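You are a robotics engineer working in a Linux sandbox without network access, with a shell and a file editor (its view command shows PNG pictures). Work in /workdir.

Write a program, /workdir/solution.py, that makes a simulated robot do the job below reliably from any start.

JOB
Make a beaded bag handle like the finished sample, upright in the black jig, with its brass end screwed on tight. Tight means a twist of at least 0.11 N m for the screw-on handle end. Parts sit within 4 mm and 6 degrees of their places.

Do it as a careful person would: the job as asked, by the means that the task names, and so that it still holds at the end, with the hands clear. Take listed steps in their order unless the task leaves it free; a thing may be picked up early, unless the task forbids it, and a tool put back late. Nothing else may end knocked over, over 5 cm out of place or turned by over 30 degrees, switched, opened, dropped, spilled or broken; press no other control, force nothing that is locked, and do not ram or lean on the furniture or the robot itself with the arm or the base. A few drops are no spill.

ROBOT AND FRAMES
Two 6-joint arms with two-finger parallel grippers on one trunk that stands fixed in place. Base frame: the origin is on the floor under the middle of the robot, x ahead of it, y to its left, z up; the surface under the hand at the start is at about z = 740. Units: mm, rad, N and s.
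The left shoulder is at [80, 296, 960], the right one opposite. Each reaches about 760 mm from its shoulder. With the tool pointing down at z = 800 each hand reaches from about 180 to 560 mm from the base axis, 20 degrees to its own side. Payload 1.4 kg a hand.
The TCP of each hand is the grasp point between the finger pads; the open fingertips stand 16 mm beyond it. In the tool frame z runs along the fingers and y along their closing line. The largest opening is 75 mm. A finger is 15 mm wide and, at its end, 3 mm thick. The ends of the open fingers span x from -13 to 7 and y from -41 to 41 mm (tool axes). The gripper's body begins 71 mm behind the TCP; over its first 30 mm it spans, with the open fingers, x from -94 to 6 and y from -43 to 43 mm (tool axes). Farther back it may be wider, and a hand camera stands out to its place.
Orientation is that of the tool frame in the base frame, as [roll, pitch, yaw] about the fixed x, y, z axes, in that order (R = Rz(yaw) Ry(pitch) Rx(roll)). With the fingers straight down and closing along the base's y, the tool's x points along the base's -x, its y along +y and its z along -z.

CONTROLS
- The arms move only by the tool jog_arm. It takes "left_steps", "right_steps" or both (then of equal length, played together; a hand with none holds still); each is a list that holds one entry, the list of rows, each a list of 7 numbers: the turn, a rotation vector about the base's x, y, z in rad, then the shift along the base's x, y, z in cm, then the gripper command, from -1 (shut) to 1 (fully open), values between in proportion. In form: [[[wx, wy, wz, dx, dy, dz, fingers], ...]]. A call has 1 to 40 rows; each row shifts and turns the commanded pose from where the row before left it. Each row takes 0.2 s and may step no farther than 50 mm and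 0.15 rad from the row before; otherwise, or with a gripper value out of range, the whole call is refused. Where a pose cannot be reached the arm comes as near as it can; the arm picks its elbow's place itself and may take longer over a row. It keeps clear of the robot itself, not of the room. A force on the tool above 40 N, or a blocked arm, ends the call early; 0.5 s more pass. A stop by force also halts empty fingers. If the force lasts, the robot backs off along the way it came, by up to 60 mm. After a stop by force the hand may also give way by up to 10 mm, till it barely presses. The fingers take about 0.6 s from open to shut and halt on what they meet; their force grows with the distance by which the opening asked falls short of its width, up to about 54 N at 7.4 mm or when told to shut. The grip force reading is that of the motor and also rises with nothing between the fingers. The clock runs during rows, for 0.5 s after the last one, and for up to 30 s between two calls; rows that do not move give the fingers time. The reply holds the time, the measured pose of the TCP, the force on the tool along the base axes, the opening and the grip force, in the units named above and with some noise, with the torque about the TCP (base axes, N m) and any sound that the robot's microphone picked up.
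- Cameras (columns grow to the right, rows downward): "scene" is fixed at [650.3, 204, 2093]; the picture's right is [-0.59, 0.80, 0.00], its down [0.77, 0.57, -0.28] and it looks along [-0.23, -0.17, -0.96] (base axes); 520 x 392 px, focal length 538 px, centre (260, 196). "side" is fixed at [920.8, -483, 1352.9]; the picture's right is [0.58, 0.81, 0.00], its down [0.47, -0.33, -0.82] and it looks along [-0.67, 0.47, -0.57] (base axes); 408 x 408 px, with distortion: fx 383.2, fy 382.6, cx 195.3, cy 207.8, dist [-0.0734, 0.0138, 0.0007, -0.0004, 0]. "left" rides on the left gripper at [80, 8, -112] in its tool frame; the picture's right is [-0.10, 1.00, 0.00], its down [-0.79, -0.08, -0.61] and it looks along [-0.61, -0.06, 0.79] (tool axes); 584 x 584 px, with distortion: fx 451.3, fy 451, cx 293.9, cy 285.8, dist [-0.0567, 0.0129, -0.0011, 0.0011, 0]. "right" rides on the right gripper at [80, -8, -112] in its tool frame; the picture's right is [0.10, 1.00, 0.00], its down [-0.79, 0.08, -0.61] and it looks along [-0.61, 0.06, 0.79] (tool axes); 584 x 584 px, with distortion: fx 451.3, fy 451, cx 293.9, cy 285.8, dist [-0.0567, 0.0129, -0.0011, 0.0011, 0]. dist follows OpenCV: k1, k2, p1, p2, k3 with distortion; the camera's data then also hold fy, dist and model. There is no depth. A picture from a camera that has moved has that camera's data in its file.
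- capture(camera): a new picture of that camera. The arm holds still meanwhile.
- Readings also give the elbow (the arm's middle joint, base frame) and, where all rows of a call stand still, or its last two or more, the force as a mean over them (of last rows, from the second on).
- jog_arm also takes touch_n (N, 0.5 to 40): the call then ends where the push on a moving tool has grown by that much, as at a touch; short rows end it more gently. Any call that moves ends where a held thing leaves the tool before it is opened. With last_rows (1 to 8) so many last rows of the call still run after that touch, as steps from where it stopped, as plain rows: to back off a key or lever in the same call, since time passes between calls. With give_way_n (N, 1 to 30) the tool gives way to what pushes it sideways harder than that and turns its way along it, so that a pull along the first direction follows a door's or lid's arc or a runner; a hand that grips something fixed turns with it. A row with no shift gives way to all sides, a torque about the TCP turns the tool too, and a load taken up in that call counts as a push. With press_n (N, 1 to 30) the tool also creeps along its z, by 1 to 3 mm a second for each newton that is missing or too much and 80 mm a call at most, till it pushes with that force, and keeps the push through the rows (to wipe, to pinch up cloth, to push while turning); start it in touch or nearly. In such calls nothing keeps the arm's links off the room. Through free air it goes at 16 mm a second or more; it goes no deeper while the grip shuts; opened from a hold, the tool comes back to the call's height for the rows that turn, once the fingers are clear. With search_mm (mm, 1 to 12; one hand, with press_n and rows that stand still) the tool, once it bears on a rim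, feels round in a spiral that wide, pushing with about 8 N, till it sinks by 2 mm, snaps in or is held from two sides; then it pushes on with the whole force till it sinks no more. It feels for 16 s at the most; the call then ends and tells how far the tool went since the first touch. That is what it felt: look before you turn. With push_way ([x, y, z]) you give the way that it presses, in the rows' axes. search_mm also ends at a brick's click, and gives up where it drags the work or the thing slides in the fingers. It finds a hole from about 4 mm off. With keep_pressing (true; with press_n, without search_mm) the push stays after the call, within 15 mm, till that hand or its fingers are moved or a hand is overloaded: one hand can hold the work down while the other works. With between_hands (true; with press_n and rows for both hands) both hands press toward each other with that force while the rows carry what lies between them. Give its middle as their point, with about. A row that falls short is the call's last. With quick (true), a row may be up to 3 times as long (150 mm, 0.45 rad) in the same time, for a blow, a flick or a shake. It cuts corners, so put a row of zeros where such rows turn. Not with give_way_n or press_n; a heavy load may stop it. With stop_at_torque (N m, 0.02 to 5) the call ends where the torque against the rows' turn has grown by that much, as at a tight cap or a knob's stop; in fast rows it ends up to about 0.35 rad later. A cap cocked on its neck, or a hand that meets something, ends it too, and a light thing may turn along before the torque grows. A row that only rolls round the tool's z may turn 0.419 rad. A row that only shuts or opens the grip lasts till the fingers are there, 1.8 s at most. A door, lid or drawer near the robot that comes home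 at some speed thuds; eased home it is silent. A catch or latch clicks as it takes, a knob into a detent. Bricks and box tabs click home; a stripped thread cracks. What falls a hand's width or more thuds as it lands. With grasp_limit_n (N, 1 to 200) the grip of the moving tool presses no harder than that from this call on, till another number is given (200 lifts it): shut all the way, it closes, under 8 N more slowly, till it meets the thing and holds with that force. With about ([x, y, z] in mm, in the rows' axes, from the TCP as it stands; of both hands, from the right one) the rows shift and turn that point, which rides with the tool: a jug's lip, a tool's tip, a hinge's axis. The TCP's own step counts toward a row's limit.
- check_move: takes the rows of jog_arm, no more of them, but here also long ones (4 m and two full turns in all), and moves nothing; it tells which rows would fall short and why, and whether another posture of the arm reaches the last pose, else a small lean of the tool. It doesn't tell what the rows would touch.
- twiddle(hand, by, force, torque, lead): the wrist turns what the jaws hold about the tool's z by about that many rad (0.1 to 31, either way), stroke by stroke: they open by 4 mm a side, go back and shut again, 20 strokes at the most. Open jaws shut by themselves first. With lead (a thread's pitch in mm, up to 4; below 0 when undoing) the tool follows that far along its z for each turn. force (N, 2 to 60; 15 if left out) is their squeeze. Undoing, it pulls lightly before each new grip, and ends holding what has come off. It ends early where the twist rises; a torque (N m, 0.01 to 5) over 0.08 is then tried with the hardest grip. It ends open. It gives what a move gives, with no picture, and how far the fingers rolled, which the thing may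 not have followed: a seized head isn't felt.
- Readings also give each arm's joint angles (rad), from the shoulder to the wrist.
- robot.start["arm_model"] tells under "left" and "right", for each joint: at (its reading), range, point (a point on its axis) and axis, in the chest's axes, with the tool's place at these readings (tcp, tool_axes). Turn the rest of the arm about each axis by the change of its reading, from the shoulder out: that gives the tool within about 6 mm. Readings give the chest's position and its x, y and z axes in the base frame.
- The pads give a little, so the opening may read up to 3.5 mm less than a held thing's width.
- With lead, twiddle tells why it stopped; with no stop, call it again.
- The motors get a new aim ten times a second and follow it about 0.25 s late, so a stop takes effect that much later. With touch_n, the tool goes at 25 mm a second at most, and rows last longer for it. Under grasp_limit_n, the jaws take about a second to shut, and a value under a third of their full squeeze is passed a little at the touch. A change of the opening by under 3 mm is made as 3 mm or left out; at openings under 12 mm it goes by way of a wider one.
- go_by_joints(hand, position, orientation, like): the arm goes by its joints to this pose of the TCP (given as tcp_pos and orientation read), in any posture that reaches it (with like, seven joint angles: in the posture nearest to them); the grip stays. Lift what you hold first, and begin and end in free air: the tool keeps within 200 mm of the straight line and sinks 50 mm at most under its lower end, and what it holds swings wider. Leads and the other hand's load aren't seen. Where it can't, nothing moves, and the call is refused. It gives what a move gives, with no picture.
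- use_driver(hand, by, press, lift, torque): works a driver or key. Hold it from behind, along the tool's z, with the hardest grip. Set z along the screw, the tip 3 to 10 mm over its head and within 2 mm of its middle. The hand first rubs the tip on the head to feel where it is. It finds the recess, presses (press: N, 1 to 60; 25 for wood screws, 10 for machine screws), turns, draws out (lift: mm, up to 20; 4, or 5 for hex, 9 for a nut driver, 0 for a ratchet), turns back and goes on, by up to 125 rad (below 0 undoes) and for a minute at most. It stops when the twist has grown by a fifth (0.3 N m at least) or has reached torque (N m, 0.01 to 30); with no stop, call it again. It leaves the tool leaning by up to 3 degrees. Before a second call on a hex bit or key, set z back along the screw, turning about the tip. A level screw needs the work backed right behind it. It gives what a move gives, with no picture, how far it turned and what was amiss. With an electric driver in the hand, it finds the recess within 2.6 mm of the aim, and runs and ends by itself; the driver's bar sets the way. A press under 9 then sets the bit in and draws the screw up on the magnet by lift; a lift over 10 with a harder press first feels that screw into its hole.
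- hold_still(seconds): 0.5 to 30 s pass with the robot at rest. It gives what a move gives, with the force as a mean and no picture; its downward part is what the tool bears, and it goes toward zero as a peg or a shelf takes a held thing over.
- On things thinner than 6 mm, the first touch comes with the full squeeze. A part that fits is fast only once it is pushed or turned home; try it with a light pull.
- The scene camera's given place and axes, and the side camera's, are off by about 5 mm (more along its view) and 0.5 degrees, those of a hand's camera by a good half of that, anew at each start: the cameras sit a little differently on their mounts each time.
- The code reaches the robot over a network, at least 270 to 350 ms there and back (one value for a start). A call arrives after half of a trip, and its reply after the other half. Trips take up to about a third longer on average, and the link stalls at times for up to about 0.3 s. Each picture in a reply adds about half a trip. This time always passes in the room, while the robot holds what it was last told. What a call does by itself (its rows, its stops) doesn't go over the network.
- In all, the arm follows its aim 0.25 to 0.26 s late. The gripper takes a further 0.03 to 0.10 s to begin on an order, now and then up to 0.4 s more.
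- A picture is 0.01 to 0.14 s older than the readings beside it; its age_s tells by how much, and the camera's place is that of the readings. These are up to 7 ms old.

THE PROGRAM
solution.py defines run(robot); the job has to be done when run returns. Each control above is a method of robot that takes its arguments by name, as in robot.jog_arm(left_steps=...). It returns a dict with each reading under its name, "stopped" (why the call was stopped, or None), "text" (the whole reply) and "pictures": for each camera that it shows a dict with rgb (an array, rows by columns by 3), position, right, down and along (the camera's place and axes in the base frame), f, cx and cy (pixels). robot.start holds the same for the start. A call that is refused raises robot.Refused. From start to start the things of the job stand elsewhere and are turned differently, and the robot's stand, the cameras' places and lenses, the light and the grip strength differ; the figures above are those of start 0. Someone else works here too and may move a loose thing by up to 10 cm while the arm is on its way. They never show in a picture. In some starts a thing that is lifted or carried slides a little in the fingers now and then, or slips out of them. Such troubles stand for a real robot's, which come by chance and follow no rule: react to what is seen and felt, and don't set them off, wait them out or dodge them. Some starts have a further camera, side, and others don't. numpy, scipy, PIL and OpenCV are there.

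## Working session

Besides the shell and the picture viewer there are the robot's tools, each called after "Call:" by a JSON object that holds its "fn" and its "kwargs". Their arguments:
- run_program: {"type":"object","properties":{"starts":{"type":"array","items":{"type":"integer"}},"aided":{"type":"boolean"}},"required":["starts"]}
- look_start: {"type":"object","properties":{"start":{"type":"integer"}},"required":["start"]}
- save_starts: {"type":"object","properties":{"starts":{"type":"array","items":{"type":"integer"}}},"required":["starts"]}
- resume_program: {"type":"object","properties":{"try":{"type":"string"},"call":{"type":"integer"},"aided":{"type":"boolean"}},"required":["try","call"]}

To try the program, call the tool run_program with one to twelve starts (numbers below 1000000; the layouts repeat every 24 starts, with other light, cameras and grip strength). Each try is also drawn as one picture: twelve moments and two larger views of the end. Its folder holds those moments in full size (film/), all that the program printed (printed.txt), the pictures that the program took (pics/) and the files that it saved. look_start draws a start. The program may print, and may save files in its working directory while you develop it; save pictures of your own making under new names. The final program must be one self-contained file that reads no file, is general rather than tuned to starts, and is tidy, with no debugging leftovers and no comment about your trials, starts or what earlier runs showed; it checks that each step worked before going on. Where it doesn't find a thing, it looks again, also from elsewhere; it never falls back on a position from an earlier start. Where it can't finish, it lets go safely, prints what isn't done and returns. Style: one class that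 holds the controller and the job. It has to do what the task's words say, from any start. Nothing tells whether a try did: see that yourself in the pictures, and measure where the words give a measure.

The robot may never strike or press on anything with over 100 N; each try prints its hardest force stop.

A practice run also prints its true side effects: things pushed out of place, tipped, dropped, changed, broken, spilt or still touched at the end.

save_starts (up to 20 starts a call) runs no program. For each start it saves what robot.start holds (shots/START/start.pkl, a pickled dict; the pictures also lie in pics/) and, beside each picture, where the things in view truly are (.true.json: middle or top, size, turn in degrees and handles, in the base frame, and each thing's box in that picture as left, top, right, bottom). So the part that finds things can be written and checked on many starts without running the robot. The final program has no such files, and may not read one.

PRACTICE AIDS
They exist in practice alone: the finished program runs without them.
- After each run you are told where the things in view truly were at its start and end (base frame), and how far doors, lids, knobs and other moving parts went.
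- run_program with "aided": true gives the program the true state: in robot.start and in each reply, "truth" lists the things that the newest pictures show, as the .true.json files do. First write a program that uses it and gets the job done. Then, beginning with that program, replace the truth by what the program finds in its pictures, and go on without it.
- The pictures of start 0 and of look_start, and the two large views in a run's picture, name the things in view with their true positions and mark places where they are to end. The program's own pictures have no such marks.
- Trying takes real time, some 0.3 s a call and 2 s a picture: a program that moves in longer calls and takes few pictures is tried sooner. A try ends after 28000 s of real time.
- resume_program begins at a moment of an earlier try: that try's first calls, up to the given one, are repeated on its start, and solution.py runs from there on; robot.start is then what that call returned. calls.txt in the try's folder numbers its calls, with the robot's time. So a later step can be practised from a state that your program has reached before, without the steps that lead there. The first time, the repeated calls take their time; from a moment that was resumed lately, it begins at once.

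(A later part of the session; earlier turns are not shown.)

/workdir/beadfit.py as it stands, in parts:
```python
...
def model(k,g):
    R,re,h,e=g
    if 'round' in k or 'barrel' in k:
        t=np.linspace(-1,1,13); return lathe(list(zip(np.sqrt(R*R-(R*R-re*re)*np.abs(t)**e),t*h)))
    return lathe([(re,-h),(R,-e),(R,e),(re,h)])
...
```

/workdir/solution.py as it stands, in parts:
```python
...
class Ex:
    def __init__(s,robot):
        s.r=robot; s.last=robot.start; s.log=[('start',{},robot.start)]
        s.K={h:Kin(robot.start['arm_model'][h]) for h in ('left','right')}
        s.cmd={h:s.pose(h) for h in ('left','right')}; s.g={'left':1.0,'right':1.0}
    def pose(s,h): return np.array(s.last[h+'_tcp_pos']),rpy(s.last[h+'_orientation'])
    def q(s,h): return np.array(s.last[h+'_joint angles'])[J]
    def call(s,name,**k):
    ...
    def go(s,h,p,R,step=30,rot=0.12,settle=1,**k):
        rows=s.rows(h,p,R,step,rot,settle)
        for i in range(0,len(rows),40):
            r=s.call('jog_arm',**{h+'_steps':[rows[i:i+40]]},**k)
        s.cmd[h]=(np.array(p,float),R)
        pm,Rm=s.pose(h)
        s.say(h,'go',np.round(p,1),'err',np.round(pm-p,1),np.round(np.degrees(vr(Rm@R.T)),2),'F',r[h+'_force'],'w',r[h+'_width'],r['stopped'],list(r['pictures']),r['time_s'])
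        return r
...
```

```bash
cd /workdir
mkdir -p src; cat > src/a_geometry.py <<'E'
"""Makes a beaded bag handle: rod into the jig, beads as on the sample, brass end screwed on.

The arms' readings are a few degrees and millimetres off, so one Kalman filter estimates
the arms' errors, the cameras' mounts and the parts' poses together, by fitting the parts'
outlines to the pictures. While one hand works, the other one watches from the side.
Units are mm, rad and N; `pitch` (below level) and `heading` of a tool are in degrees.
"""
from types import SimpleNamespace

import cv2
import numpy as np
from scipy.spatial import ConvexHull
from scipy.spatial.transform import Rotation

HANDS = ("left", "right")
JOINTS = [0, 1, 3, 4, 5, 6]
UP = np.array([0.0, 0.0, 1.0])
DEG = np.pi / 180
OPEN = 75.0

TABLE_Z = 740.0
BOARD_Z = 750.0
JIG_HEIGHT = 36.0
SLOT_DEPTH = 24.0
ROD_LENGTH = 214.0
ROD_SHOULDER = 34.0
ROD_REST_Z = 766.0
END_HEIGHT = 39.0
END_COLLAR = 15.0


# ---------------------------------------------------------------- rotations and arms

def turn(vector):
    return cv2.Rodrigues(np.asarray(vector, float))[0]


def rotvec(matrix):
    return Rotation.from_matrix(matrix).as_rotvec()


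def unit(vector):
    return vector / np.linalg.norm(vector, axis=-1, keepdims=True)


def level(heading):
    return np.array([np.cos(heading * DEG), np.sin(heading * DEG), 0.0])


def heading_of(vector):
    return np.arctan2(vector[1], vector[0]) / DEG


def wrap(angle, period=360.0):
    return (angle + period / 2) % period - period / 2


def tool_axes(pitch, heading):
    """Axes of a tool that points along a heading, pitched down, with a level closing line."""
    z = np.cos(pitch * DEG) * level(heading) - np.sin(pitch * DEG) * UP
    y = level(heading + 90)
    return np.stack([np.cross(y, z), y, z], 1)


def twist_about(point):
    """Maps (shift, turn about a point) to (shift at the origin, turn)."""
    matrix = np.eye(6)
    matrix[:3, 3:] = np.cross(point, np.eye(3)).T
    return matrix


def read_arm(model, chest):
    return SimpleNamespace(
        at=np.array(model["at"])[JOINTS],
        limits=np.array(model["range"])[JOINTS],
        points=np.array(model["point"])[JOINTS] + chest,
        axes=unit(np.array(model["axis"])[JOINTS]),
        tcp=np.array(model["tcp"]) + chest,
        tool=Rotation.from_matrix(np.array(model["tool_axes"]).T).as_matrix())


def forward(arm, q):
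    """Tool position and axes, and a point and the axis of each joint."""
    rot, shift, points, axes = np.eye(3), np.zeros(3), [], []
    for point, axis, angle in zip(arm.points, arm.axes, q - arm.at):
        points.append(rot @ point + shift)
        axes.append(rot @ axis)
        rot = rot @ turn(axis * angle)
        shift = points[-1] - rot @ point
    return rot @ arm.tcp + shift, rot @ arm.tool, np.array(points), np.array(axes)


def inverse(arm, position, rot, q):
    """Joint angles for a tool pose, from a first guess, and how far they miss it."""
    weight = np.array([1, 1, 1, 200, 200, 200.0])
    low, high = arm.limits[:, 0] - 0.1, arm.limits[:, 1] + 0.1
    low[2] = 0.3
    for _ in range(40):
        p, r, points, axes = forward(arm, q)
        miss = np.r_[position - p, rotvec(rot @ r.T)] * weight
        if np.linalg.norm(miss) < 0.02:
            break
        jac = np.vstack([np.cross(axes, p - points).T, axes.T]) * weight[:, None]
        step = np.linalg.solve(jac.T @ jac + 25 * np.eye(6), jac.T @ miss)
        q = np.clip(q + step * min(1.0, 0.4 / np.abs(step).max()), low, high)
    return q, np.linalg.norm(miss)


# ---------------------------------------------------------------- shapes, as convex pieces

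def piece(points):
    points = np.asarray(points, float)
    hull = ConvexHull(points)
    points = points[hull.vertices]
    centre = (points.min(0) + points.max(0)) / 2
    return SimpleNamespace(points=points, planes=np.unique(hull.equations.round(4), axis=0), centre=centre,
                           radius=np.linalg.norm(points - centre, axis=1).max())


def lathe(profile, at=(0, 0, 0)):
    angles = np.linspace(0, 2 * np.pi, 32, endpoint=False)
    return piece([np.add([r * np.cos(a), r * np.sin(a), z], at) for r, z in profile for a in angles])


def box(xs, ys, zs):
    return piece([[x, y, z] for x in xs for y in ys for z in zs])


def rounded_plate(half_x, half_y, height, radius):
    arc = np.linspace(0, np.pi / 2, 4)
    return piece([[sx * (half_x - radius + radius * np.cos(a) * np.cos(b)),
                   sy * (half_y - radius + radius * np.cos(a) * np.sin(b)),
                   height / 2 + sz * (height / 2 - radius + radius * np.sin(a))]
                  for sx in (1, -1) for sy in (1, -1) for sz in (1, -1) for a in arc for b in arc])


def tab(root, tip):
    """The flat lug of a brass end: thin along x, with round corners at its tip."""
    way = np.sign(tip - root)
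    side = [(12, root)] + [(6 + 6 * np.cos(a), tip - way * 6 * (1 - np.sin(a))) for a in np.linspace(0, np.pi / 2, 6)]
    return piece([[x, s * y, z] for x in (-2, 2) for s in (1, -1) for y, z in side])


def bead(radius, end_radius, height, chamfer=None):
    if chamfer:
        side = [(end_radius, -height / 2), (radius, chamfer - height / 2), (radius, height / 2 - chamfer),
                (end_radius, height / 2)]
    else:
        side = [(np.sqrt(radius ** 2 - (radius ** 2 - end_radius ** 2) * t * t), t * height / 2)
                for t in np.linspace(-1, 1, 11)]
    return SimpleNamespace(radius=radius, height=height, shape=[lathe(side)])


BEADS = {
    "brown": bead(10.2, 5.0, 18.0),
    "teal": bead(12.0, 10.5, 15.0, chamfer=1.5),
    "white": bead(12.0, 6.6, 20.0),
    "pink": bead(10.8, 7.3, 20.0),
    "orange": bead(14.8, 8.0, 25.0),
    "yellow": bead(14.0, 12.2, 10.0, chamfer=2.0),
    "blue": bead(13.0, 6.9, 20.0, chamfer=9.3),
}
JIG = ([rounded_plate(40, 60, 10.2, 3), box((-22, 22), (-32, 32), (10.2, JIG_HEIGHT))]
       + [lathe([(4, 10.2), (4, 11.2)], (x, y, 0)) for x in (-30.1, 30.1) for y in (-50.1, 50.1)])
ROD = [tab(SLOT_DEPTH, 0), lathe([(8, 24), (9, 25), (9, 33), (8, ROD_SHOULDER)]),
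       lathe([(2.5, ROD_SHOULDER), (2.5, ROD_LENGTH - 1), (1.6, ROD_LENGTH)])]
END = [lathe([(8, 0), (9, 1), (9, END_COLLAR - 1), (8, END_COLLAR)]), tab(END_COLLAR, END_HEIGHT)]

# Corners of one finger in the tool frame, with y counted outward from its pad.
FINGER = np.array([[4.74, 0, 16], [-5.61, 0, 16], [5.34, 2.63, 16.25], [-6, 3, 16],
                   [7.49, 0, -8], [5.49, 7.41, -11.15], [-18.32, 0, 2.13], [-27, 6, -8],
                   [15.22, 0.37, -48.06], [5.74, 23.58, -50.49], [-54.67, 2.42, -38.85], [-60.93, 23.49, -48.51]])
FINGER_ROOT = np.array([[x, y, z] for x in (-95, 17) for y in (0, 27) for z in (-48, -71)])
HAND_BODY = [box((-94, 10), (-66, 66), (-57, -101)), lathe([(33, -101), (33, -240)], (-44, 0, 0))]
HAND_CAMERA = box((-10, 98), (-22, 22), (-104, -136))


def fingers(width, parts=(FINGER[:8], FINGER[4:])):
    return [piece((part + [0, width / 2, 0]) * [1, side, 1]) for side in (1, -1) for part in parts]


def crossed(part, eye, points, margin):
    """Which lines of sight, from the eye to the points, pass through a piece grown by a margin."""
    rays = points - eye
    near = np.clip((rays @ (part.centre - eye)) / (rays * rays).sum(1), 0, 1)
    close = np.linalg.norm(eye + rays * near[:, None] - part.centre, axis=1) < part.radius + 2 * margin
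    if close.any():
        gap = part.planes[:, :3] @ eye + part.planes[:, 3] - margin
        rate = rays[close] @ part.planes[:, :3].T
        meet = -gap / np.where(np.abs(rate) < 1e-9, 1e-9, rate)
        enter = np.where(rate < 0, meet, 0).max(1)
        leave = np.where(rate < 0, 1, meet).min(1)
        close[close] = np.maximum(enter, 0) < np.minimum(leave, 1)
    return close


# ---------------------------------------------------------------- pictures

def make_view(name, picture):
    rgb = picture["rgb"]
    axes = np.array([picture["right"], picture["down"], picture["along"]], float).T
    position, rot = np.array(picture["position"], float), Rotation.from_matrix(axes).as_matrix()
    return SimpleNamespace(
        name=name, rgb=rgb, size=np.array(rgb.shape[1::-1]), position=position, rot=rot, given=(position, rot),
        f=picture["f"], dist=np.array(picture.get("dist", [0] * 5), float),
        matrix=np.array([[picture["f"], 0, picture["cx"] - 0.5],
                         [0, picture.get("fy", picture["f"]), picture["cy"] - 0.5], [0, 0, 1]]),
        image=cv2.GaussianBlur(np.sqrt(rgb.astype(np.float32) / 255 + 0.01), (0, 0), 0.7))


def depth(view, points):
    return (points - view.position) @ view.rot[:, 2]


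def project(view, points):
    local = (np.asarray(points, float) - view.position) @ view.rot
    z = np.maximum(local[..., 2], 1.0)
    x, y = local[..., 0] / z, local[..., 1] / z
    k1, k2, p1, p2, _ = view.dist
    r2 = np.minimum(x * x + y * y, 2.0)
    radial = 1 + k1 * r2 + k2 * r2 * r2
    x, y = x * radial + 2 * p1 * x * y + p2 * (r2 + 2 * x * x), y * radial + p1 * (r2 + 2 * y * y) + 2 * p2 * x * y
    return np.stack([x, y], -1) * view.matrix.diagonal()[:2] + view.matrix[:2, 2]


def rays(view, pixels):
    flat = cv2.undistortPoints(np.asarray(pixels, float).reshape(-1, 1, 2), view.matrix, view.dist).reshape(-1, 2)
    return unit(np.c_[flat, np.ones(len(flat))] @ view.rot.T)


def in_frame(view, pixels, border=2):
    return ((pixels > border) & (pixels < view.size - 1 - border)).all(-1)


def sample(image, pixels):
    pixels = np.asarray(pixels, np.float32)
    return cv2.remap(image, pixels[..., 0], pixels[..., 1], cv2.INTER_LINEAR, borderMode=cv2.BORDER_REPLICATE)


def outline(view, corners, spacing=3.0):
    """Points along the outline of a convex piece, with their outward normals across the line of sight."""
    local = (corners - view.position) @ view.rot
    z = np.maximum(local[:, 2], 5.0)
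    flat = local[:, :2] / z[:, None] * view.f
    ring = cv2.convexHull(flat.astype(np.float32), returnPoints=False).ravel()
    ring = np.r_[ring, ring[0]]
    run = np.r_[0, np.cumsum(np.linalg.norm(np.diff(flat[ring], axis=0), axis=1))]
    marks = np.arange(spacing / 2, min(run[-1], 6000), spacing)
    side = np.searchsorted(run, marks) - 1
    a, b = ring[side], ring[side + 1]
    share = (marks - run[side]) / (run[side + 1] - run[side])
    share = share * z[a] / (share * z[a] + (1 - share) * z[b])
    points = corners[a] + (corners[b] - corners[a]) * share[:, None]
    return points, unit(np.cross(corners[b] - corners[a], points - view.position))


def find_edges(view, points, normals, window):
    """Offset (px) and strength of the best edge along each normal."""
    steps = np.arange(-window - 1, window + 1.01, 0.5)
    reach = steps * (depth(view, points) / view.f)[:, None]
    colours = sample(view.image, project(view, points[:, None] + normals[:, None] * reach[..., None]))
    slope = np.linalg.norm(colours[:, 2:] - colours[:, :-2], axis=2)
    steps = steps[1:-1]
    peak = (slope[:, 1:-1] >= slope[:, :-2]) & (slope[:, 1:-1] > slope[:, 2:])
    liking = np.sqrt(slope[:, 1:-1]) * peak * np.exp(-0.5 * (steps[1:-1] / (0.7 * window)) ** 2)
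    rows, best = np.arange(len(points)), 1 + liking.argmax(1)
    before, top, after = slope[rows, best - 1], slope[rows, best], slope[rows, best + 1]
    fine = np.clip(0.5 * (before - after) / np.minimum(before - 2 * top + after, -1e-6), -1, 1)
    return steps[best] + 0.5 * fine, top * peak[rows, best - 1]


def best_shift(view, points, normals, spread, blur):
    """The shift (px) that lays an outline on the most edges; `spread` is its covariance beforehand."""
    reach = int(np.clip(3.5 * np.sqrt(spread.diagonal().max()), 4, 90))
    smooth = cv2.GaussianBlur(view.image, (0, 0), blur)
    gx, gy = cv2.Sobel(smooth, -1, 1, 0) / 8, cv2.Sobel(smooth, -1, 0, 1) / 8
    stretch = np.pad((gx * gx - gy * gy).sum(2), reach)
    shear = np.pad((2 * gx * gy).sum(2), reach)
    pixels = project(view, points)
    across = unit(project(view, points + 0.3 * normals) - pixels)
    score = np.zeros((2 * reach + 1, 2 * reach + 1), np.float32)
    for (u, v), (a, b) in zip(np.round(pixels).astype(int), across):
        area = np.s_[v:v + 2 * reach + 1, u:u + 2 * reach + 1]
        along_normal = np.maximum((a * a - b * b) * stretch[area] + 2 * a * b * shear[area], 0)
        score += np.minimum(np.sqrt(along_normal) * blur / 0.04, 1)
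    shifts = np.stack(np.meshgrid(*[np.arange(-reach, reach + 1)] * 2), -1)
    distance = np.einsum("ijk,kl,ijl->ij", shifts, np.linalg.inv(spread + np.eye(2)), shifts)
    best = np.unravel_index((score / len(points) - 0.01 * distance).argmax(), score.shape)
    return shifts[best].astype(float)

E
cat > src/c_core.py <<'E'

class HandleMaker:
    """The controller (estimate, cameras, motion) and the job."""

    def __init__(self, robot):
        self.robot = robot
        self.reading = robot.start
        chest = np.array(robot.start["chest position"], float)
        self.arms = {hand: read_arm(robot.start["arm_model"][hand], chest) for hand in HANDS}
        self.opening = dict.fromkeys(HANDS, OPEN)
        self.things = {}
        self.blocks, self.state, self.cov = {}, np.zeros(0), np.zeros((0, 0))
        self.mounts = {}
        for name, picture in robot.start["pictures"].items():
            view = make_view(name, picture)
            if name in HANDS:
                position, rot = self.read_pose(name)
                self.mounts[name] = (rot.T @ (view.position - position), rot.T @ view.rot)
                self.declare((name, "mount"), [3.0] * 3 + [0.25 * DEG] * 3)
            else:
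                self.declare((name, "mount"), [6.0] * 3 + [0.5 * DEG] * 3)
        for hand in HANDS:
            self.declare((hand, "offset"), np.array([1.0, 2.5, 2.5, 3.0, 2.5, 3.5]) * DEG)
            self.declare((hand, "sag"), np.array([0.01, 0.6, 0.6, 2.0, 2.0, 0.01]) * DEG)
            self.declare((hand, "slack"), SLACK)
            self.declare((hand, "shift"), [2.0] * 3)
        for hand in HANDS:
            position, _, twist = self.hand_pose(hand)
            rows = np.c_[np.eye(3), np.cross(position, np.eye(3))] @ twist / 7.0
            self.cov = np.linalg.inv(np.linalg.inv(self.cov) + rows.T @ rows)

    # ------------------------------------------------------------ the estimate

    def declare(self, key, spread):
        """Starts a block of the state afresh, with these standard deviations or this covariance."""
        spread = np.asarray(spread, float)
        if key not in self.blocks:
            self.blocks[key] = slice(len(self.state), len(self.state) + len(spread))
            self.state = np.pad(self.state, (0, len(spread)))
            self.cov = np.pad(self.cov, (0, len(spread)))
        block = self.blocks[key]
        self.state[block] = 0
        self.cov[block, :] = self.cov[:, block] = 0
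        self.cov[block, block] = np.diag(spread ** 2) if spread.ndim == 1 else spread

    def value(self, *key):
        return self.state[self.blocks[key]]

    def read_pose(self, hand):
        return (np.array(self.reading[hand + "_tcp_pos"], float),
                Rotation.from_euler("xyz", self.reading[hand + "_orientation"]).as_matrix())

    def read_joints(self, hand):
        return np.array(self.reading[hand + "_joint angles"], float)[JOINTS]

    def joint_errors(self, hand, q):
        """By how much the joints truly differ from these readings, and gravity's lever on each."""
        position, rot, points, axes = forward(self.arms[hand], q)
        centre = position + rot @ [-44, 0, -130]
        lever = (axes * np.cross(centre - points, -UP)).sum(1) / 300
        return self.value(hand, "offset") + self.value(hand, "sag") * lever + self.value(hand, "slack")[:6], lever

    def hand_pose(self, hand):
        """The tool's true position and axes, and its twist for a change of the state."""
        arm, q = self.arms[hand], self.read_joints(hand)
        errors, lever = self.joint_errors(hand, q)
        read_position, read_rot = self.read_pose(hand)
        position_0, rot_0 = forward(arm, q)[:2]
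        position, rot, points, axes = forward(arm, q + errors)
        by_joint = np.vstack([np.cross(points, axes).T, axes.T])
        twist = np.zeros((6, len(self.state)))
        twist[:, self.blocks[hand, "offset"]] = by_joint
        twist[:, self.blocks[hand, "sag"]] = by_joint * lever
        twist[:, self.blocks[hand, "slack"]] = np.c_[by_joint, np.eye(6, 3)]
        twist[:, self.blocks[hand, "shift"]] = np.eye(6, 3)
        shift = self.value(hand, "shift") + self.value(hand, "slack")[6:]
        return position + read_position - position_0 + shift, rot @ rot_0.T @ read_rot, twist

    def mounted_pose(self, key, hand, position, rot):
        """Pose and twist of what sits at a pose on a hand (or in the room), corrected by a block of the state."""
        if hand:
            base, axes, twist = self.hand_pose(hand)
        else:
            base, axes, twist = np.zeros(3), np.eye(3), np.zeros((6, len(self.state)))
        change = self.state[self.blocks[key]]
        position = base + axes @ (position + change[:3])
        twist[:, self.blocks[key]] = twist_about(position) @ np.kron(np.eye(2), axes)
        return position, axes @ turn(change[3:]) @ rot, twist

    def pose(self, name):
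        thing = self.things[name]
        return self.mounted_pose((name, "pose"), thing.hand, thing.position, thing.rot)

    def put(self, name, shape, position, rot, spread, hand=None, pivot=(0, 0, 0)):
        """Enters a thing at a pose in the room, from where it may ride on a hand.

        `spread` tells how unsure that is, along and about the axes of the hand or the room;
        the turns are in degrees, about the point `pivot` of the thing."""
        position = np.asarray(position, float)
        if hand:
            base, axes, _ = self.hand_pose(hand)
            position, rot = axes.T @ (position - base), axes.T @ rot
        self.things[name] = SimpleNamespace(shape=shape, hand=hand, position=position, rot=rot)
        root = twist_about(rot @ np.asarray(pivot, float)) * np.multiply(spread, [1, 1, 1, DEG, DEG, DEG])
        self.declare((name, "pose"), root @ root.T)

    def loosen(self, name, spread, hand=None, pivot=(0, 0, 0)):
        """Keeps a thing where it is believed to be, but allows that it has moved."""
        self.put(name, self.things[name].shape, *self.pose(name)[:2], spread, hand, pivot)

    # ------------------------------------------------------------ seeing

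    def look(self, camera):
        view = make_view(camera, self.robot.capture(camera=camera)["pictures"][camera])
        self.aim(view)
        return view

    def aim(self, view):
        """Sets a view's pose from the estimate and returns its twist."""
        hand = view.name if view.name in HANDS else None
        place = self.mounts[hand] if hand else view.given
        view.position, view.rot, twist = self.mounted_pose((view.name, "mount"), hand, *place)
        return twist

    def screens(self, view, name=None):
        """What may hide a thing in a view: (pieces, position, axes, margin) of the hands and the other things."""
        found = []
        for hand in HANDS:
            if name != hand + " fingers":
                parts = fingers(self.reading[hand + "_width"], (FINGER[:8], FINGER[4:], FINGER_ROOT)) + HAND_BODY
                own = hand == view.name
                found.append((parts + ([] if own else [HAND_CAMERA]), *self.hand_pose(hand)[:2], 1.0 if own else 2.0))
        for other, thing in self.things.items():
            if other != name:
                found.append((thing.shape, *self.pose(other)[:2], 0.7))
        return found

    @staticmethod
    def unhidden(view, points, screens):
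        clear = in_frame(view, project(view, points)) & (depth(view, points) > 40)
        for parts, position, rot, margin in screens:
            eye, local = (view.position - position) @ rot, (points - position) @ rot
            for part in parts:
                clear[clear] = ~crossed(part, eye, local[clear], margin)
        return clear

    def contour(self, view, name, screens):
        """The visible outline of a thing: points, normals, and their motion (px) for a change of the state."""
        twist = -self.aim(view)
        position, rot, own_twist = self.pose(name)
        shape = self.things[name].shape
        points, normals = [], []
        for part in shape:
            p, n = outline(view, position + part.points @ rot.T)
            rest = [other for other in shape if other is not part]
            clear = self.unhidden(view, p, screens + [(rest, position, rot, 0.4)])
            points.append(p[clear])
            normals.append(n[clear])
        points, normals = np.concatenate(points), np.concatenate(normals)
        twist = twist + own_twist
        rows = np.c_[normals, np.cross(points, normals)] @ twist * (view.f / depth(view, points))[:, None]
        return points, normals, rows, twist

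    def track(self, view, name, need=0.55):
        """Fits a thing's outline to a view. Keeps the fit, and returns its share of edges, if that reaches `need`."""
        before, information = self.state.copy(), np.linalg.inv(self.cov)
        screens = self.screens(view, name)
        points, normals, rows, twist = self.contour(view, name, screens)
        if len(points) < MIN_POINTS:
            return 0.0

        def update(rows, offsets, weights):
            gain = rows.T * weights
            total = information + gain @ rows
            self.state = self.state + np.linalg.solve(total, gain @ offsets - information @ (self.state - before))
            return total

        centre = points.mean(0)
        across = view.rot[:, :2].T
        slide = np.c_[across, np.cross(centre, across)] @ twist * view.f / depth(view, centre)
        spread = slide @ self.cov @ slide.T
        bend = rows - (normals @ across.T) @ slide
        warp = np.sqrt(np.percentile(np.einsum("ij,jk,ik->i", bend, self.cov, bend), 80))
        if spread.trace() > 1.5:
            update(slide, best_shift(view, points, normals, spread, np.clip(0.6 * warp, 1.0, 3.0)), np.full(2, 4.0))
        first = float(np.clip(2.5 * warp, 3, 12))
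        for window in [*np.geomspace(first, 2, 3 if first < 5 else 6), 2, 2]:
            points, normals, rows, _ = self.contour(view, name, screens)
            if len(points) < MIN_POINTS:
                self.state = before
                return 0.0
            offsets, strength = find_edges(view, points, normals, round(2 * window) / 2)
            trust = np.clip(strength / EDGE - 0.5, 0, 1) / (1 + (offsets / (0.35 * window)) ** 2) ** 2
            total = update(rows, offsets, trust * min(1.0, 70 / len(points)) * (2 / window) ** 2 / 0.6 ** 2)
        share = float(np.mean((strength > EDGE) & (np.abs(offsets) < 0.9)))
        if share >= need:
            self.cov = np.linalg.inv(total)
        else:
            self.state = before
        self.aim(view)
        return share if share >= need else 0.0

    def calibrate_mount(self, view):
        """Finds a hand camera's place on its hand from the outline of the fingers."""
        hand, name = view.name, view.name + " fingers"
        self.put(name, fingers(self.reading[hand + "_width"]), *self.hand_pose(hand)[:2], [0.02] * 6, hand)
        share = self.track(view, name, 0.4)
        del self.things[name]
        return share

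    # ------------------------------------------------------------ moving

    def jog(self, hand, steps, **options):
        """Plays (shift, turn) steps; tells why the arm stopped early, or None."""
        grip = float(2 * self.opening[hand] / OPEN - 1)
        rows = [[*map(float, spin), *map(float, np.divide(shift, 10)), grip] for shift, spin in steps]
        for first in range(0, len(rows), 40):
            self.take_reading(self.robot.jog_arm(**{hand + "_steps": [rows[first:first + 40]]}, **options))
            if self.reading["stopped"]:
                break
        return self.reading["stopped"]

    def take_reading(self, reply):
        """Takes new readings; the play in the joints changes where an arm has moved."""
        old = {hand: self.read_joints(hand) for hand in HANDS}
        self.reading = reply
        for hand in HANDS:
            moved = np.abs(self.read_joints(hand) - old[hand]).max()
            keep = 0.99 if moved < 0.0025 else 0.85 * np.exp(-moved / 0.3)
            block = self.blocks[hand, "slack"]
            self.state[block] *= keep
            self.cov[block, :] *= keep
            self.cov[:, block] *= keep
            self.cov[block, block] += np.diag(SLACK ** 2) * (1 - keep ** 2)

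    def set_opening(self, hand, opening, **options):
        self.opening[hand] = opening
        self.jog(hand, [STILL] * 3, **options)
        return self.reading[hand + "_width"]

    def joints_for(self, hand, position, rot, margin=0.03):
        """The joint readings at which the tool truly has a pose, or None where it can't."""
        arm = self.arms[hand]
        guess = np.array([0, 0.5, 1.5, 0.5, np.pi / 2, 0])
        guess[0] = arm.axes[0, 2] * heading_of(position - arm.points[0]) * DEG
        q, miss = inverse(arm, position - self.value(hand, "shift") - self.value(hand, "slack")[6:], rot, guess)
        q = q - self.joint_errors(hand, q)[0]
        inside = (q > arm.limits[:, 0] + margin).all() and (q < arm.limits[:, 1] - margin).all()
        return q if miss < 0.5 and inside and q[2] > STRAIGHT_ELBOW else None

    def swing(self, hand, position, rot):
        """Goes to a pose with all joints turning evenly, for long ways through free air."""
        start, goal = self.read_joints(hand), self.joints_for(hand, position, rot)
        if goal is None:
            raise RuntimeError(f"the {hand} hand can't reach {np.round(position)}")
        poses = [forward(self.arms[hand], start + (goal - start) * share)[:2] for share in np.linspace(0, 1, 9)]
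        largest = max(max(np.linalg.norm(b[0] - a[0]) / 38, np.linalg.norm(rotvec(b[1] @ a[1].T)) / 0.12)
                      for a, b in zip(poses, poses[1:]))
        poses = [forward(self.arms[hand], start + (goal - start) * share)[:2] for share in eased(8 * largest)]
        steps = [(b[0] - a[0], rotvec(b[1] @ a[1].T)) for a, b in zip(poses, poses[1:])]
        if self.jog(hand, steps + [STILL]):
            raise RuntimeError(f"the {hand} arm was stopped on its way: {self.reading['stopped']}")

    def step(self, hand, shift, spin=(0, 0, 0), pace=25.0, **options):
        """Shifts and turns the tool from where it is, along and about the room's true axes."""
        position, rot, _ = self.hand_pose(hand)
        arm, q = self.arms[hand], self.read_joints(hand)
        true_q = q + self.joint_errors(hand, q)[0]
        position, rot = forward(arm, true_q)[:2]
        poses = [forward(arm, q)[:2]]
        for share in eased(max(np.linalg.norm(shift) / pace, np.linalg.norm(spin) / 0.1))[1:]:
            true_q = inverse(arm, position + share * np.asarray(shift), turn(share * np.asarray(spin)) @ rot, true_q)[0]
            q = true_q - self.joint_errors(hand, q)[0]
            poses.append(forward(arm, q)[:2])
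        steps = [(b[0] - a[0], rotvec(b[1] @ a[1].T)) for a, b in zip(poses, poses[1:])]
        return self.jog(hand, steps + [STILL], **options)

    def go(self, hand, position, rot, point=(0, 0, 0), side=2.0, height=3.0, tries=6, pace=25.0):
        """Brings a point of the tool straight to a position, and corrects until it is within the tolerances."""
        for attempt in range(tries + 1):
            now, axes, _ = self.hand_pose(hand)
            miss, spin = position - (now + axes @ point), rotvec(rot @ axes.T)
            if np.hypot(*miss[:2]) < side and abs(miss[2]) < height and np.linalg.norm(spin) < 0.8 * DEG:
                return True
            if attempt == tries:
                return False
            if np.linalg.norm(miss) < 7:
                miss = miss * [0.85, 0.85, 0.5 if abs(miss[2]) > 0.7 * height else 0]
                spin = spin * (0.7 if np.linalg.norm(spin) > 0.5 * DEG else 0)
            if self.step(hand, miss + axes @ point - turn(spin) @ axes @ point, spin, pace):
                raise RuntimeError(f"the {hand} arm was stopped: {self.reading['stopped']}")

    def viewpoint(self, hand, target, distance, pitch, heading, off_axis=22.0):
        """The tool pose from which its camera sees a target beyond the fingertips."""
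        rot = tool_axes(pitch, heading)
        sight = rot @ [-np.sin(off_axis * DEG), 0, np.cos(off_axis * DEG)]
        return target - distance * sight - rot @ self.mounts[hand][0], rot
E
cat > src/b_consts.py <<'E'

# ---------------------------------------------------------------- settings

STILL = (np.zeros(3), np.zeros(3))
SLACK = np.array([0.07 * DEG] * 3 + [0.14 * DEG] * 3 + [0.35] * 3)
STRAIGHT_ELBOW = 0.42
EDGE = 0.016
MIN_POINTS = 12


def eased(full_steps):
    """Shares of a way, from 0 to 1, with a gentle start and end and no step above 1 / full_steps."""
    count = int(np.ceil(full_steps))
    if count <= 1:
        return np.array([0.0, 1.0])
    speeds = np.r_[0.25, 0.65, np.ones(count - 1), 0.65, 0.25]
    return np.r_[0, np.cumsum(speeds)] / speeds.sum()

E
cat > dev.py <<'E'

# ======================================================= dev wrapper
import pickle, os, traceback, time
np.set_printoptions(precision=2,suppress=True,linewidth=170)
class Rec:
    def __init__(s,robot): s._r=robot; s.start=robot.start; s.Refused=robot.Refused; s.log=[('start',{},robot.start)]; s.truth={}; s.n=0; s.last_truth=robot.start.get('truth')
    def __getattr__(s,name):
        def f(**k):
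            r=getattr(s._r,name)(**k); s.log.append((name,k,r)); s.n+=1
            if 'truth' in r: s.last_truth=r['truth']
            return r
        return f
class Dev(HandleMaker):
    out='.'; draw=True
    def say(s,*a):
        with open(s.out+'/dbg.txt','a') as f: print(f'[{s.robot.n}]',*a,file=f)
    def true(s,name): return [t for t in s.robot.last_truth if t['name']==name]
    def track(s,view,name,need=0.55):
        p0=s.pose(name)[0]; c0=view.position.copy(); s.aim(view); u0=project(view,p0)
        r=super().track(view,name,need)
        p,R,_=s.pose(name)
        if s.draw:
            P,N,_,_=s.contour(view,name,s.screens(view,name)); sh=-1
            if len(P):
                o,q=find_edges(view,P,N,2); ok=(q>EDGE)&(np.abs(o)<0.9); sh=ok.mean()
                uv=project(view,P); lo=np.maximum(uv.min(0)-25,0).astype(int); hi=np.minimum(uv.max(0)+25,view.size).astype(int); S=float(np.clip(480/(hi-lo).max(),0.8,5))
                im=cv2.resize(view.rgb[lo[1]:hi[1],lo[0]:hi[0]],None,fx=S,fy=S,interpolation=cv2.INTER_CUBIC)
                for u,k in zip((uv-lo+0.5)*S-0.5,ok): cv2.circle(im,(int(round(u[0])),int(round(u[1]))),1 if S>2 else 0,(0,255,0) if k else (255,0,0),-1)
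                os.makedirs(s.out+'/dbg',exist_ok=True); s.k=getattr(s,'k',0)+1
                cv2.imwrite(f'{s.out}/dbg/{s.robot.n:04d}_{s.k:04d}_{view.name}_{name.replace(" ","")}.jpg',im[::-1,::-1,::-1] if view.name in HANDS else im[...,::-1])
            s.say(f'  track {view.name} {name} {r:.2f} ({sh:.2f} n={len(P)}) px',project(view,p)-u0,'pos',p,'d',p-p0,'z',R[:2,2]/DEG,'yaw %.1f'%heading_of(R[:,0]))
        return r
    def jog(s,hand,steps,**o):
        r=super().jog(hand,steps,**o); p,R,_=s.hand_pose(hand); d=s.reading
        s.say(f'jog {hand} n={len(steps)}',np.sum([a for a,b in steps],0),'->',p,'pitch %.1f head %.1f'%(np.arctan2(-R[2,2],-R[2,0])/DEG,heading_of(R[:,1])-90),'F',d[hand+'_force'],'T',d[hand+'_torque'],'w',d[hand+'_width'],d[hand+'_gripper_force'],o or '',r or '',*[f'{k}={v}' for k,v in d.items() if 'sound' in k or 'heard' in k])
        return r
def run(robot):
    rec=Rec(robot); d=Dev(rec)
    try: experiment(d)
    except Exception: d.say(traceback.format_exc()); print(traceback.format_exc()[-400:])
    finally: pickle.dump(rec.log,open('log.pkl','wb'))
E
cat > x1.py <<'E'
def experiment(d):
    s=d
    for h in HANDS:
        v=make_view(h,s.robot.start['pictures'][h]); s.calibrate_mount(v); s.say(h,s.value(h,'mount')*[1,1,1,57,57,57])
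    s.put('jig',JIG,[550,0,TABLE_Z],np.eye(3),[10,10,0.1,0.05,0.05,1.5])
    jig=np.array([550,0,760.])
    for h,sg in (('left',-1),('right',1)):
        for dist,pitch,head in ((340,80,25),(250,70,-10),(230,48,30),(250,55,72),(330,42,0),(360,55,45)):
            s.swing(h,*s.viewpoint(h,jig,dist,pitch,sg*head)); s.track(s.look(h),'jig')
        s.say(h,s.value(h,'offset')/DEG,s.value(h,'sag')/DEG,s.value(h,'shift'),s.value(h,'mount')*[1,1,1,57,57,57])
        s.swing(h,np.array([350,-sg*280,950.]),tool_axes(70,0))
E
cat > build.sh <<'E'
#!/bin/bash
# usage: build.sh experiment.py
cd /workdir; cat src/[a-y]_*.py dev.py $1 > solution.py; python3 -m py_compile solution.py
E
chmod +x build.sh; ./build.sh x1.py
cat > last.sh <<'E'
#!/bin/bash
ls -d /workdir/runs/* | tail -${1:-1}
E
chmod +x last.sh
```

```text
(no output)
```

Call:
{"fn": "run_program", "kwargs": {"starts": [9], "aided": true}}

```text
start 9: the program ran to its end; ended at 0 s after 0 calls; force stops 0; side effects: none; picture: runs/008_start9/film.png
truly, at the start (base frame, mm): handle rod middle [380.0, -251.0, 766.0], turned -159.0 degrees; small round bead middle [515.0, 281.0, 759.0], turned -59.0 degrees; drum bead middle [407.0, 344.0, 757.0], turned -59.0 degrees; round bead middle [595.0, 264.0, 760.0], turned -59.0 degrees; barrel bead middle [492.0, 203.0, 760.0], turned -59.0 degrees; large round bead middle [538.0, 359.0, 763.0], turned -59.0 degrees; barrel bead middle [459.0, 375.0, 760.0], turned -59.0 degrees; round bead middle [436.0, 297.0, 760.0], turned -59.0 degrees; drum bead middle [543.0, 234.0, 757.0], turned -59.0 degrees; small round bead middle [510.0, 406.0, 759.0], turned -59.0 degrees; screw-on handle end middle [509.0, -168.0, 759.0], turned -82.0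 degrees; rod rest middle [377.0, -244.0, 755.0], turned -69.0 degrees; bicone bead middle [487.0, 328.0, 760.0], turned -59.0 degrees; disc bead middle [464.0, 250.0, 755.0], turned -59.0 degrees; bead board middle [501.0, 304.0, 748.0], turned -59.0 degrees
truly, at the end (base frame, mm): handle rod middle [380.0, -251.0, 766.0], turned -159.0 degrees; small round bead middle [515.0, 281.0, 759.0], turned -59.0 degrees; drum bead middle [407.0, 344.0, 757.0], turned -59.0 degrees; round bead middle [595.0, 264.0, 760.0], turned -59.0 degrees; barrel bead middle [492.0, 203.0, 760.0], turned -59.0 degrees; large round bead middle [538.0, 359.0, 763.0], turned -59.0 degrees; barrel bead middle [459.0, 375.0, 760.0], turned -59.0 degrees; round bead middle [436.0, 297.0, 760.0], turned -59.0 degrees; drum bead middle [543.0, 234.0, 757.0], turned -59.0 degrees; small round bead middle [510.0, 406.0, 759.0], turned -59.0 degrees; screw-on handle end middle [509.0, -168.0, 759.0], turned -82.0 degrees; rod rest middle [377.0, -244.0, 755.0], turned -69.0 degrees; bicone bead middle [487.0, 328.0, 760.0], turned -59.0 degrees; disc bead middle [464.0, 250.0, 755.0], turned -59.0 degrees; bead board middle [501.0, 304.0, 748.0], turned -59.0 degrees
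    try: experiment(d)
         ~~~~~~~~~~^^^
  File "solution.py", line 655, in experiment
    s.swing(h,*s.viewpoint(h,jig,dist,pitch,sg*head)); s.track(s.look(h),'jig')
    ~~~~~~~^^^^^^^^^^^^^^^^^^^^^^^^^^^^^^^^^^^^^^^^^^
  File "solution.py", line 563, in swing
    raise RuntimeError(f"the {hand} hand can't reach {np.round(position)}")
RuntimeError: the left hand can't reach [471.  28. 953.]
```

```bash
cd /workdir; grep -v jog $(./last.sh)/dbg.txt
```

```text
[0]   track left left fingers 0.70 (0.69 n=496) px [-5.43 -5.42] pos [226.2 502.9 988.6] d [-0. -0. -0.] z [0.23 0.61] yaw 180.0
[0] left [-1.    1.33 -1.2  -0.28 -0.13  0.25]
[0]   track right right fingers 0.00 (0.06 n=488) px [0. 0.] pos [271.  -30.  967.9] d [0. 0. 0.] z [0.   0.44] yaw 180.0
[0] right [0. 0. 0. 0. 0. 0.]
[0] Traceback (most recent call last):
  File "solution.py", line 644, in run
    try: experiment(d)
         ~~~~~~~~~~^^^
  File "solution.py", line 655, in experiment
    s.swing(h,*s.viewpoint(h,jig,dist,pitch,sg*head)); s.track(s.look(h),'jig')
    ~~~~~~~^^^^^^^^^^^^^^^^^^^^^^^^^^^^^^^^^^^^^^^^^^
  File "solution.py", line 563, in swing
    raise RuntimeError(f"the {hand} hand can't reach {np.round(position)}")
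RuntimeError: the left hand can't reach [471.  28. 953.]
```

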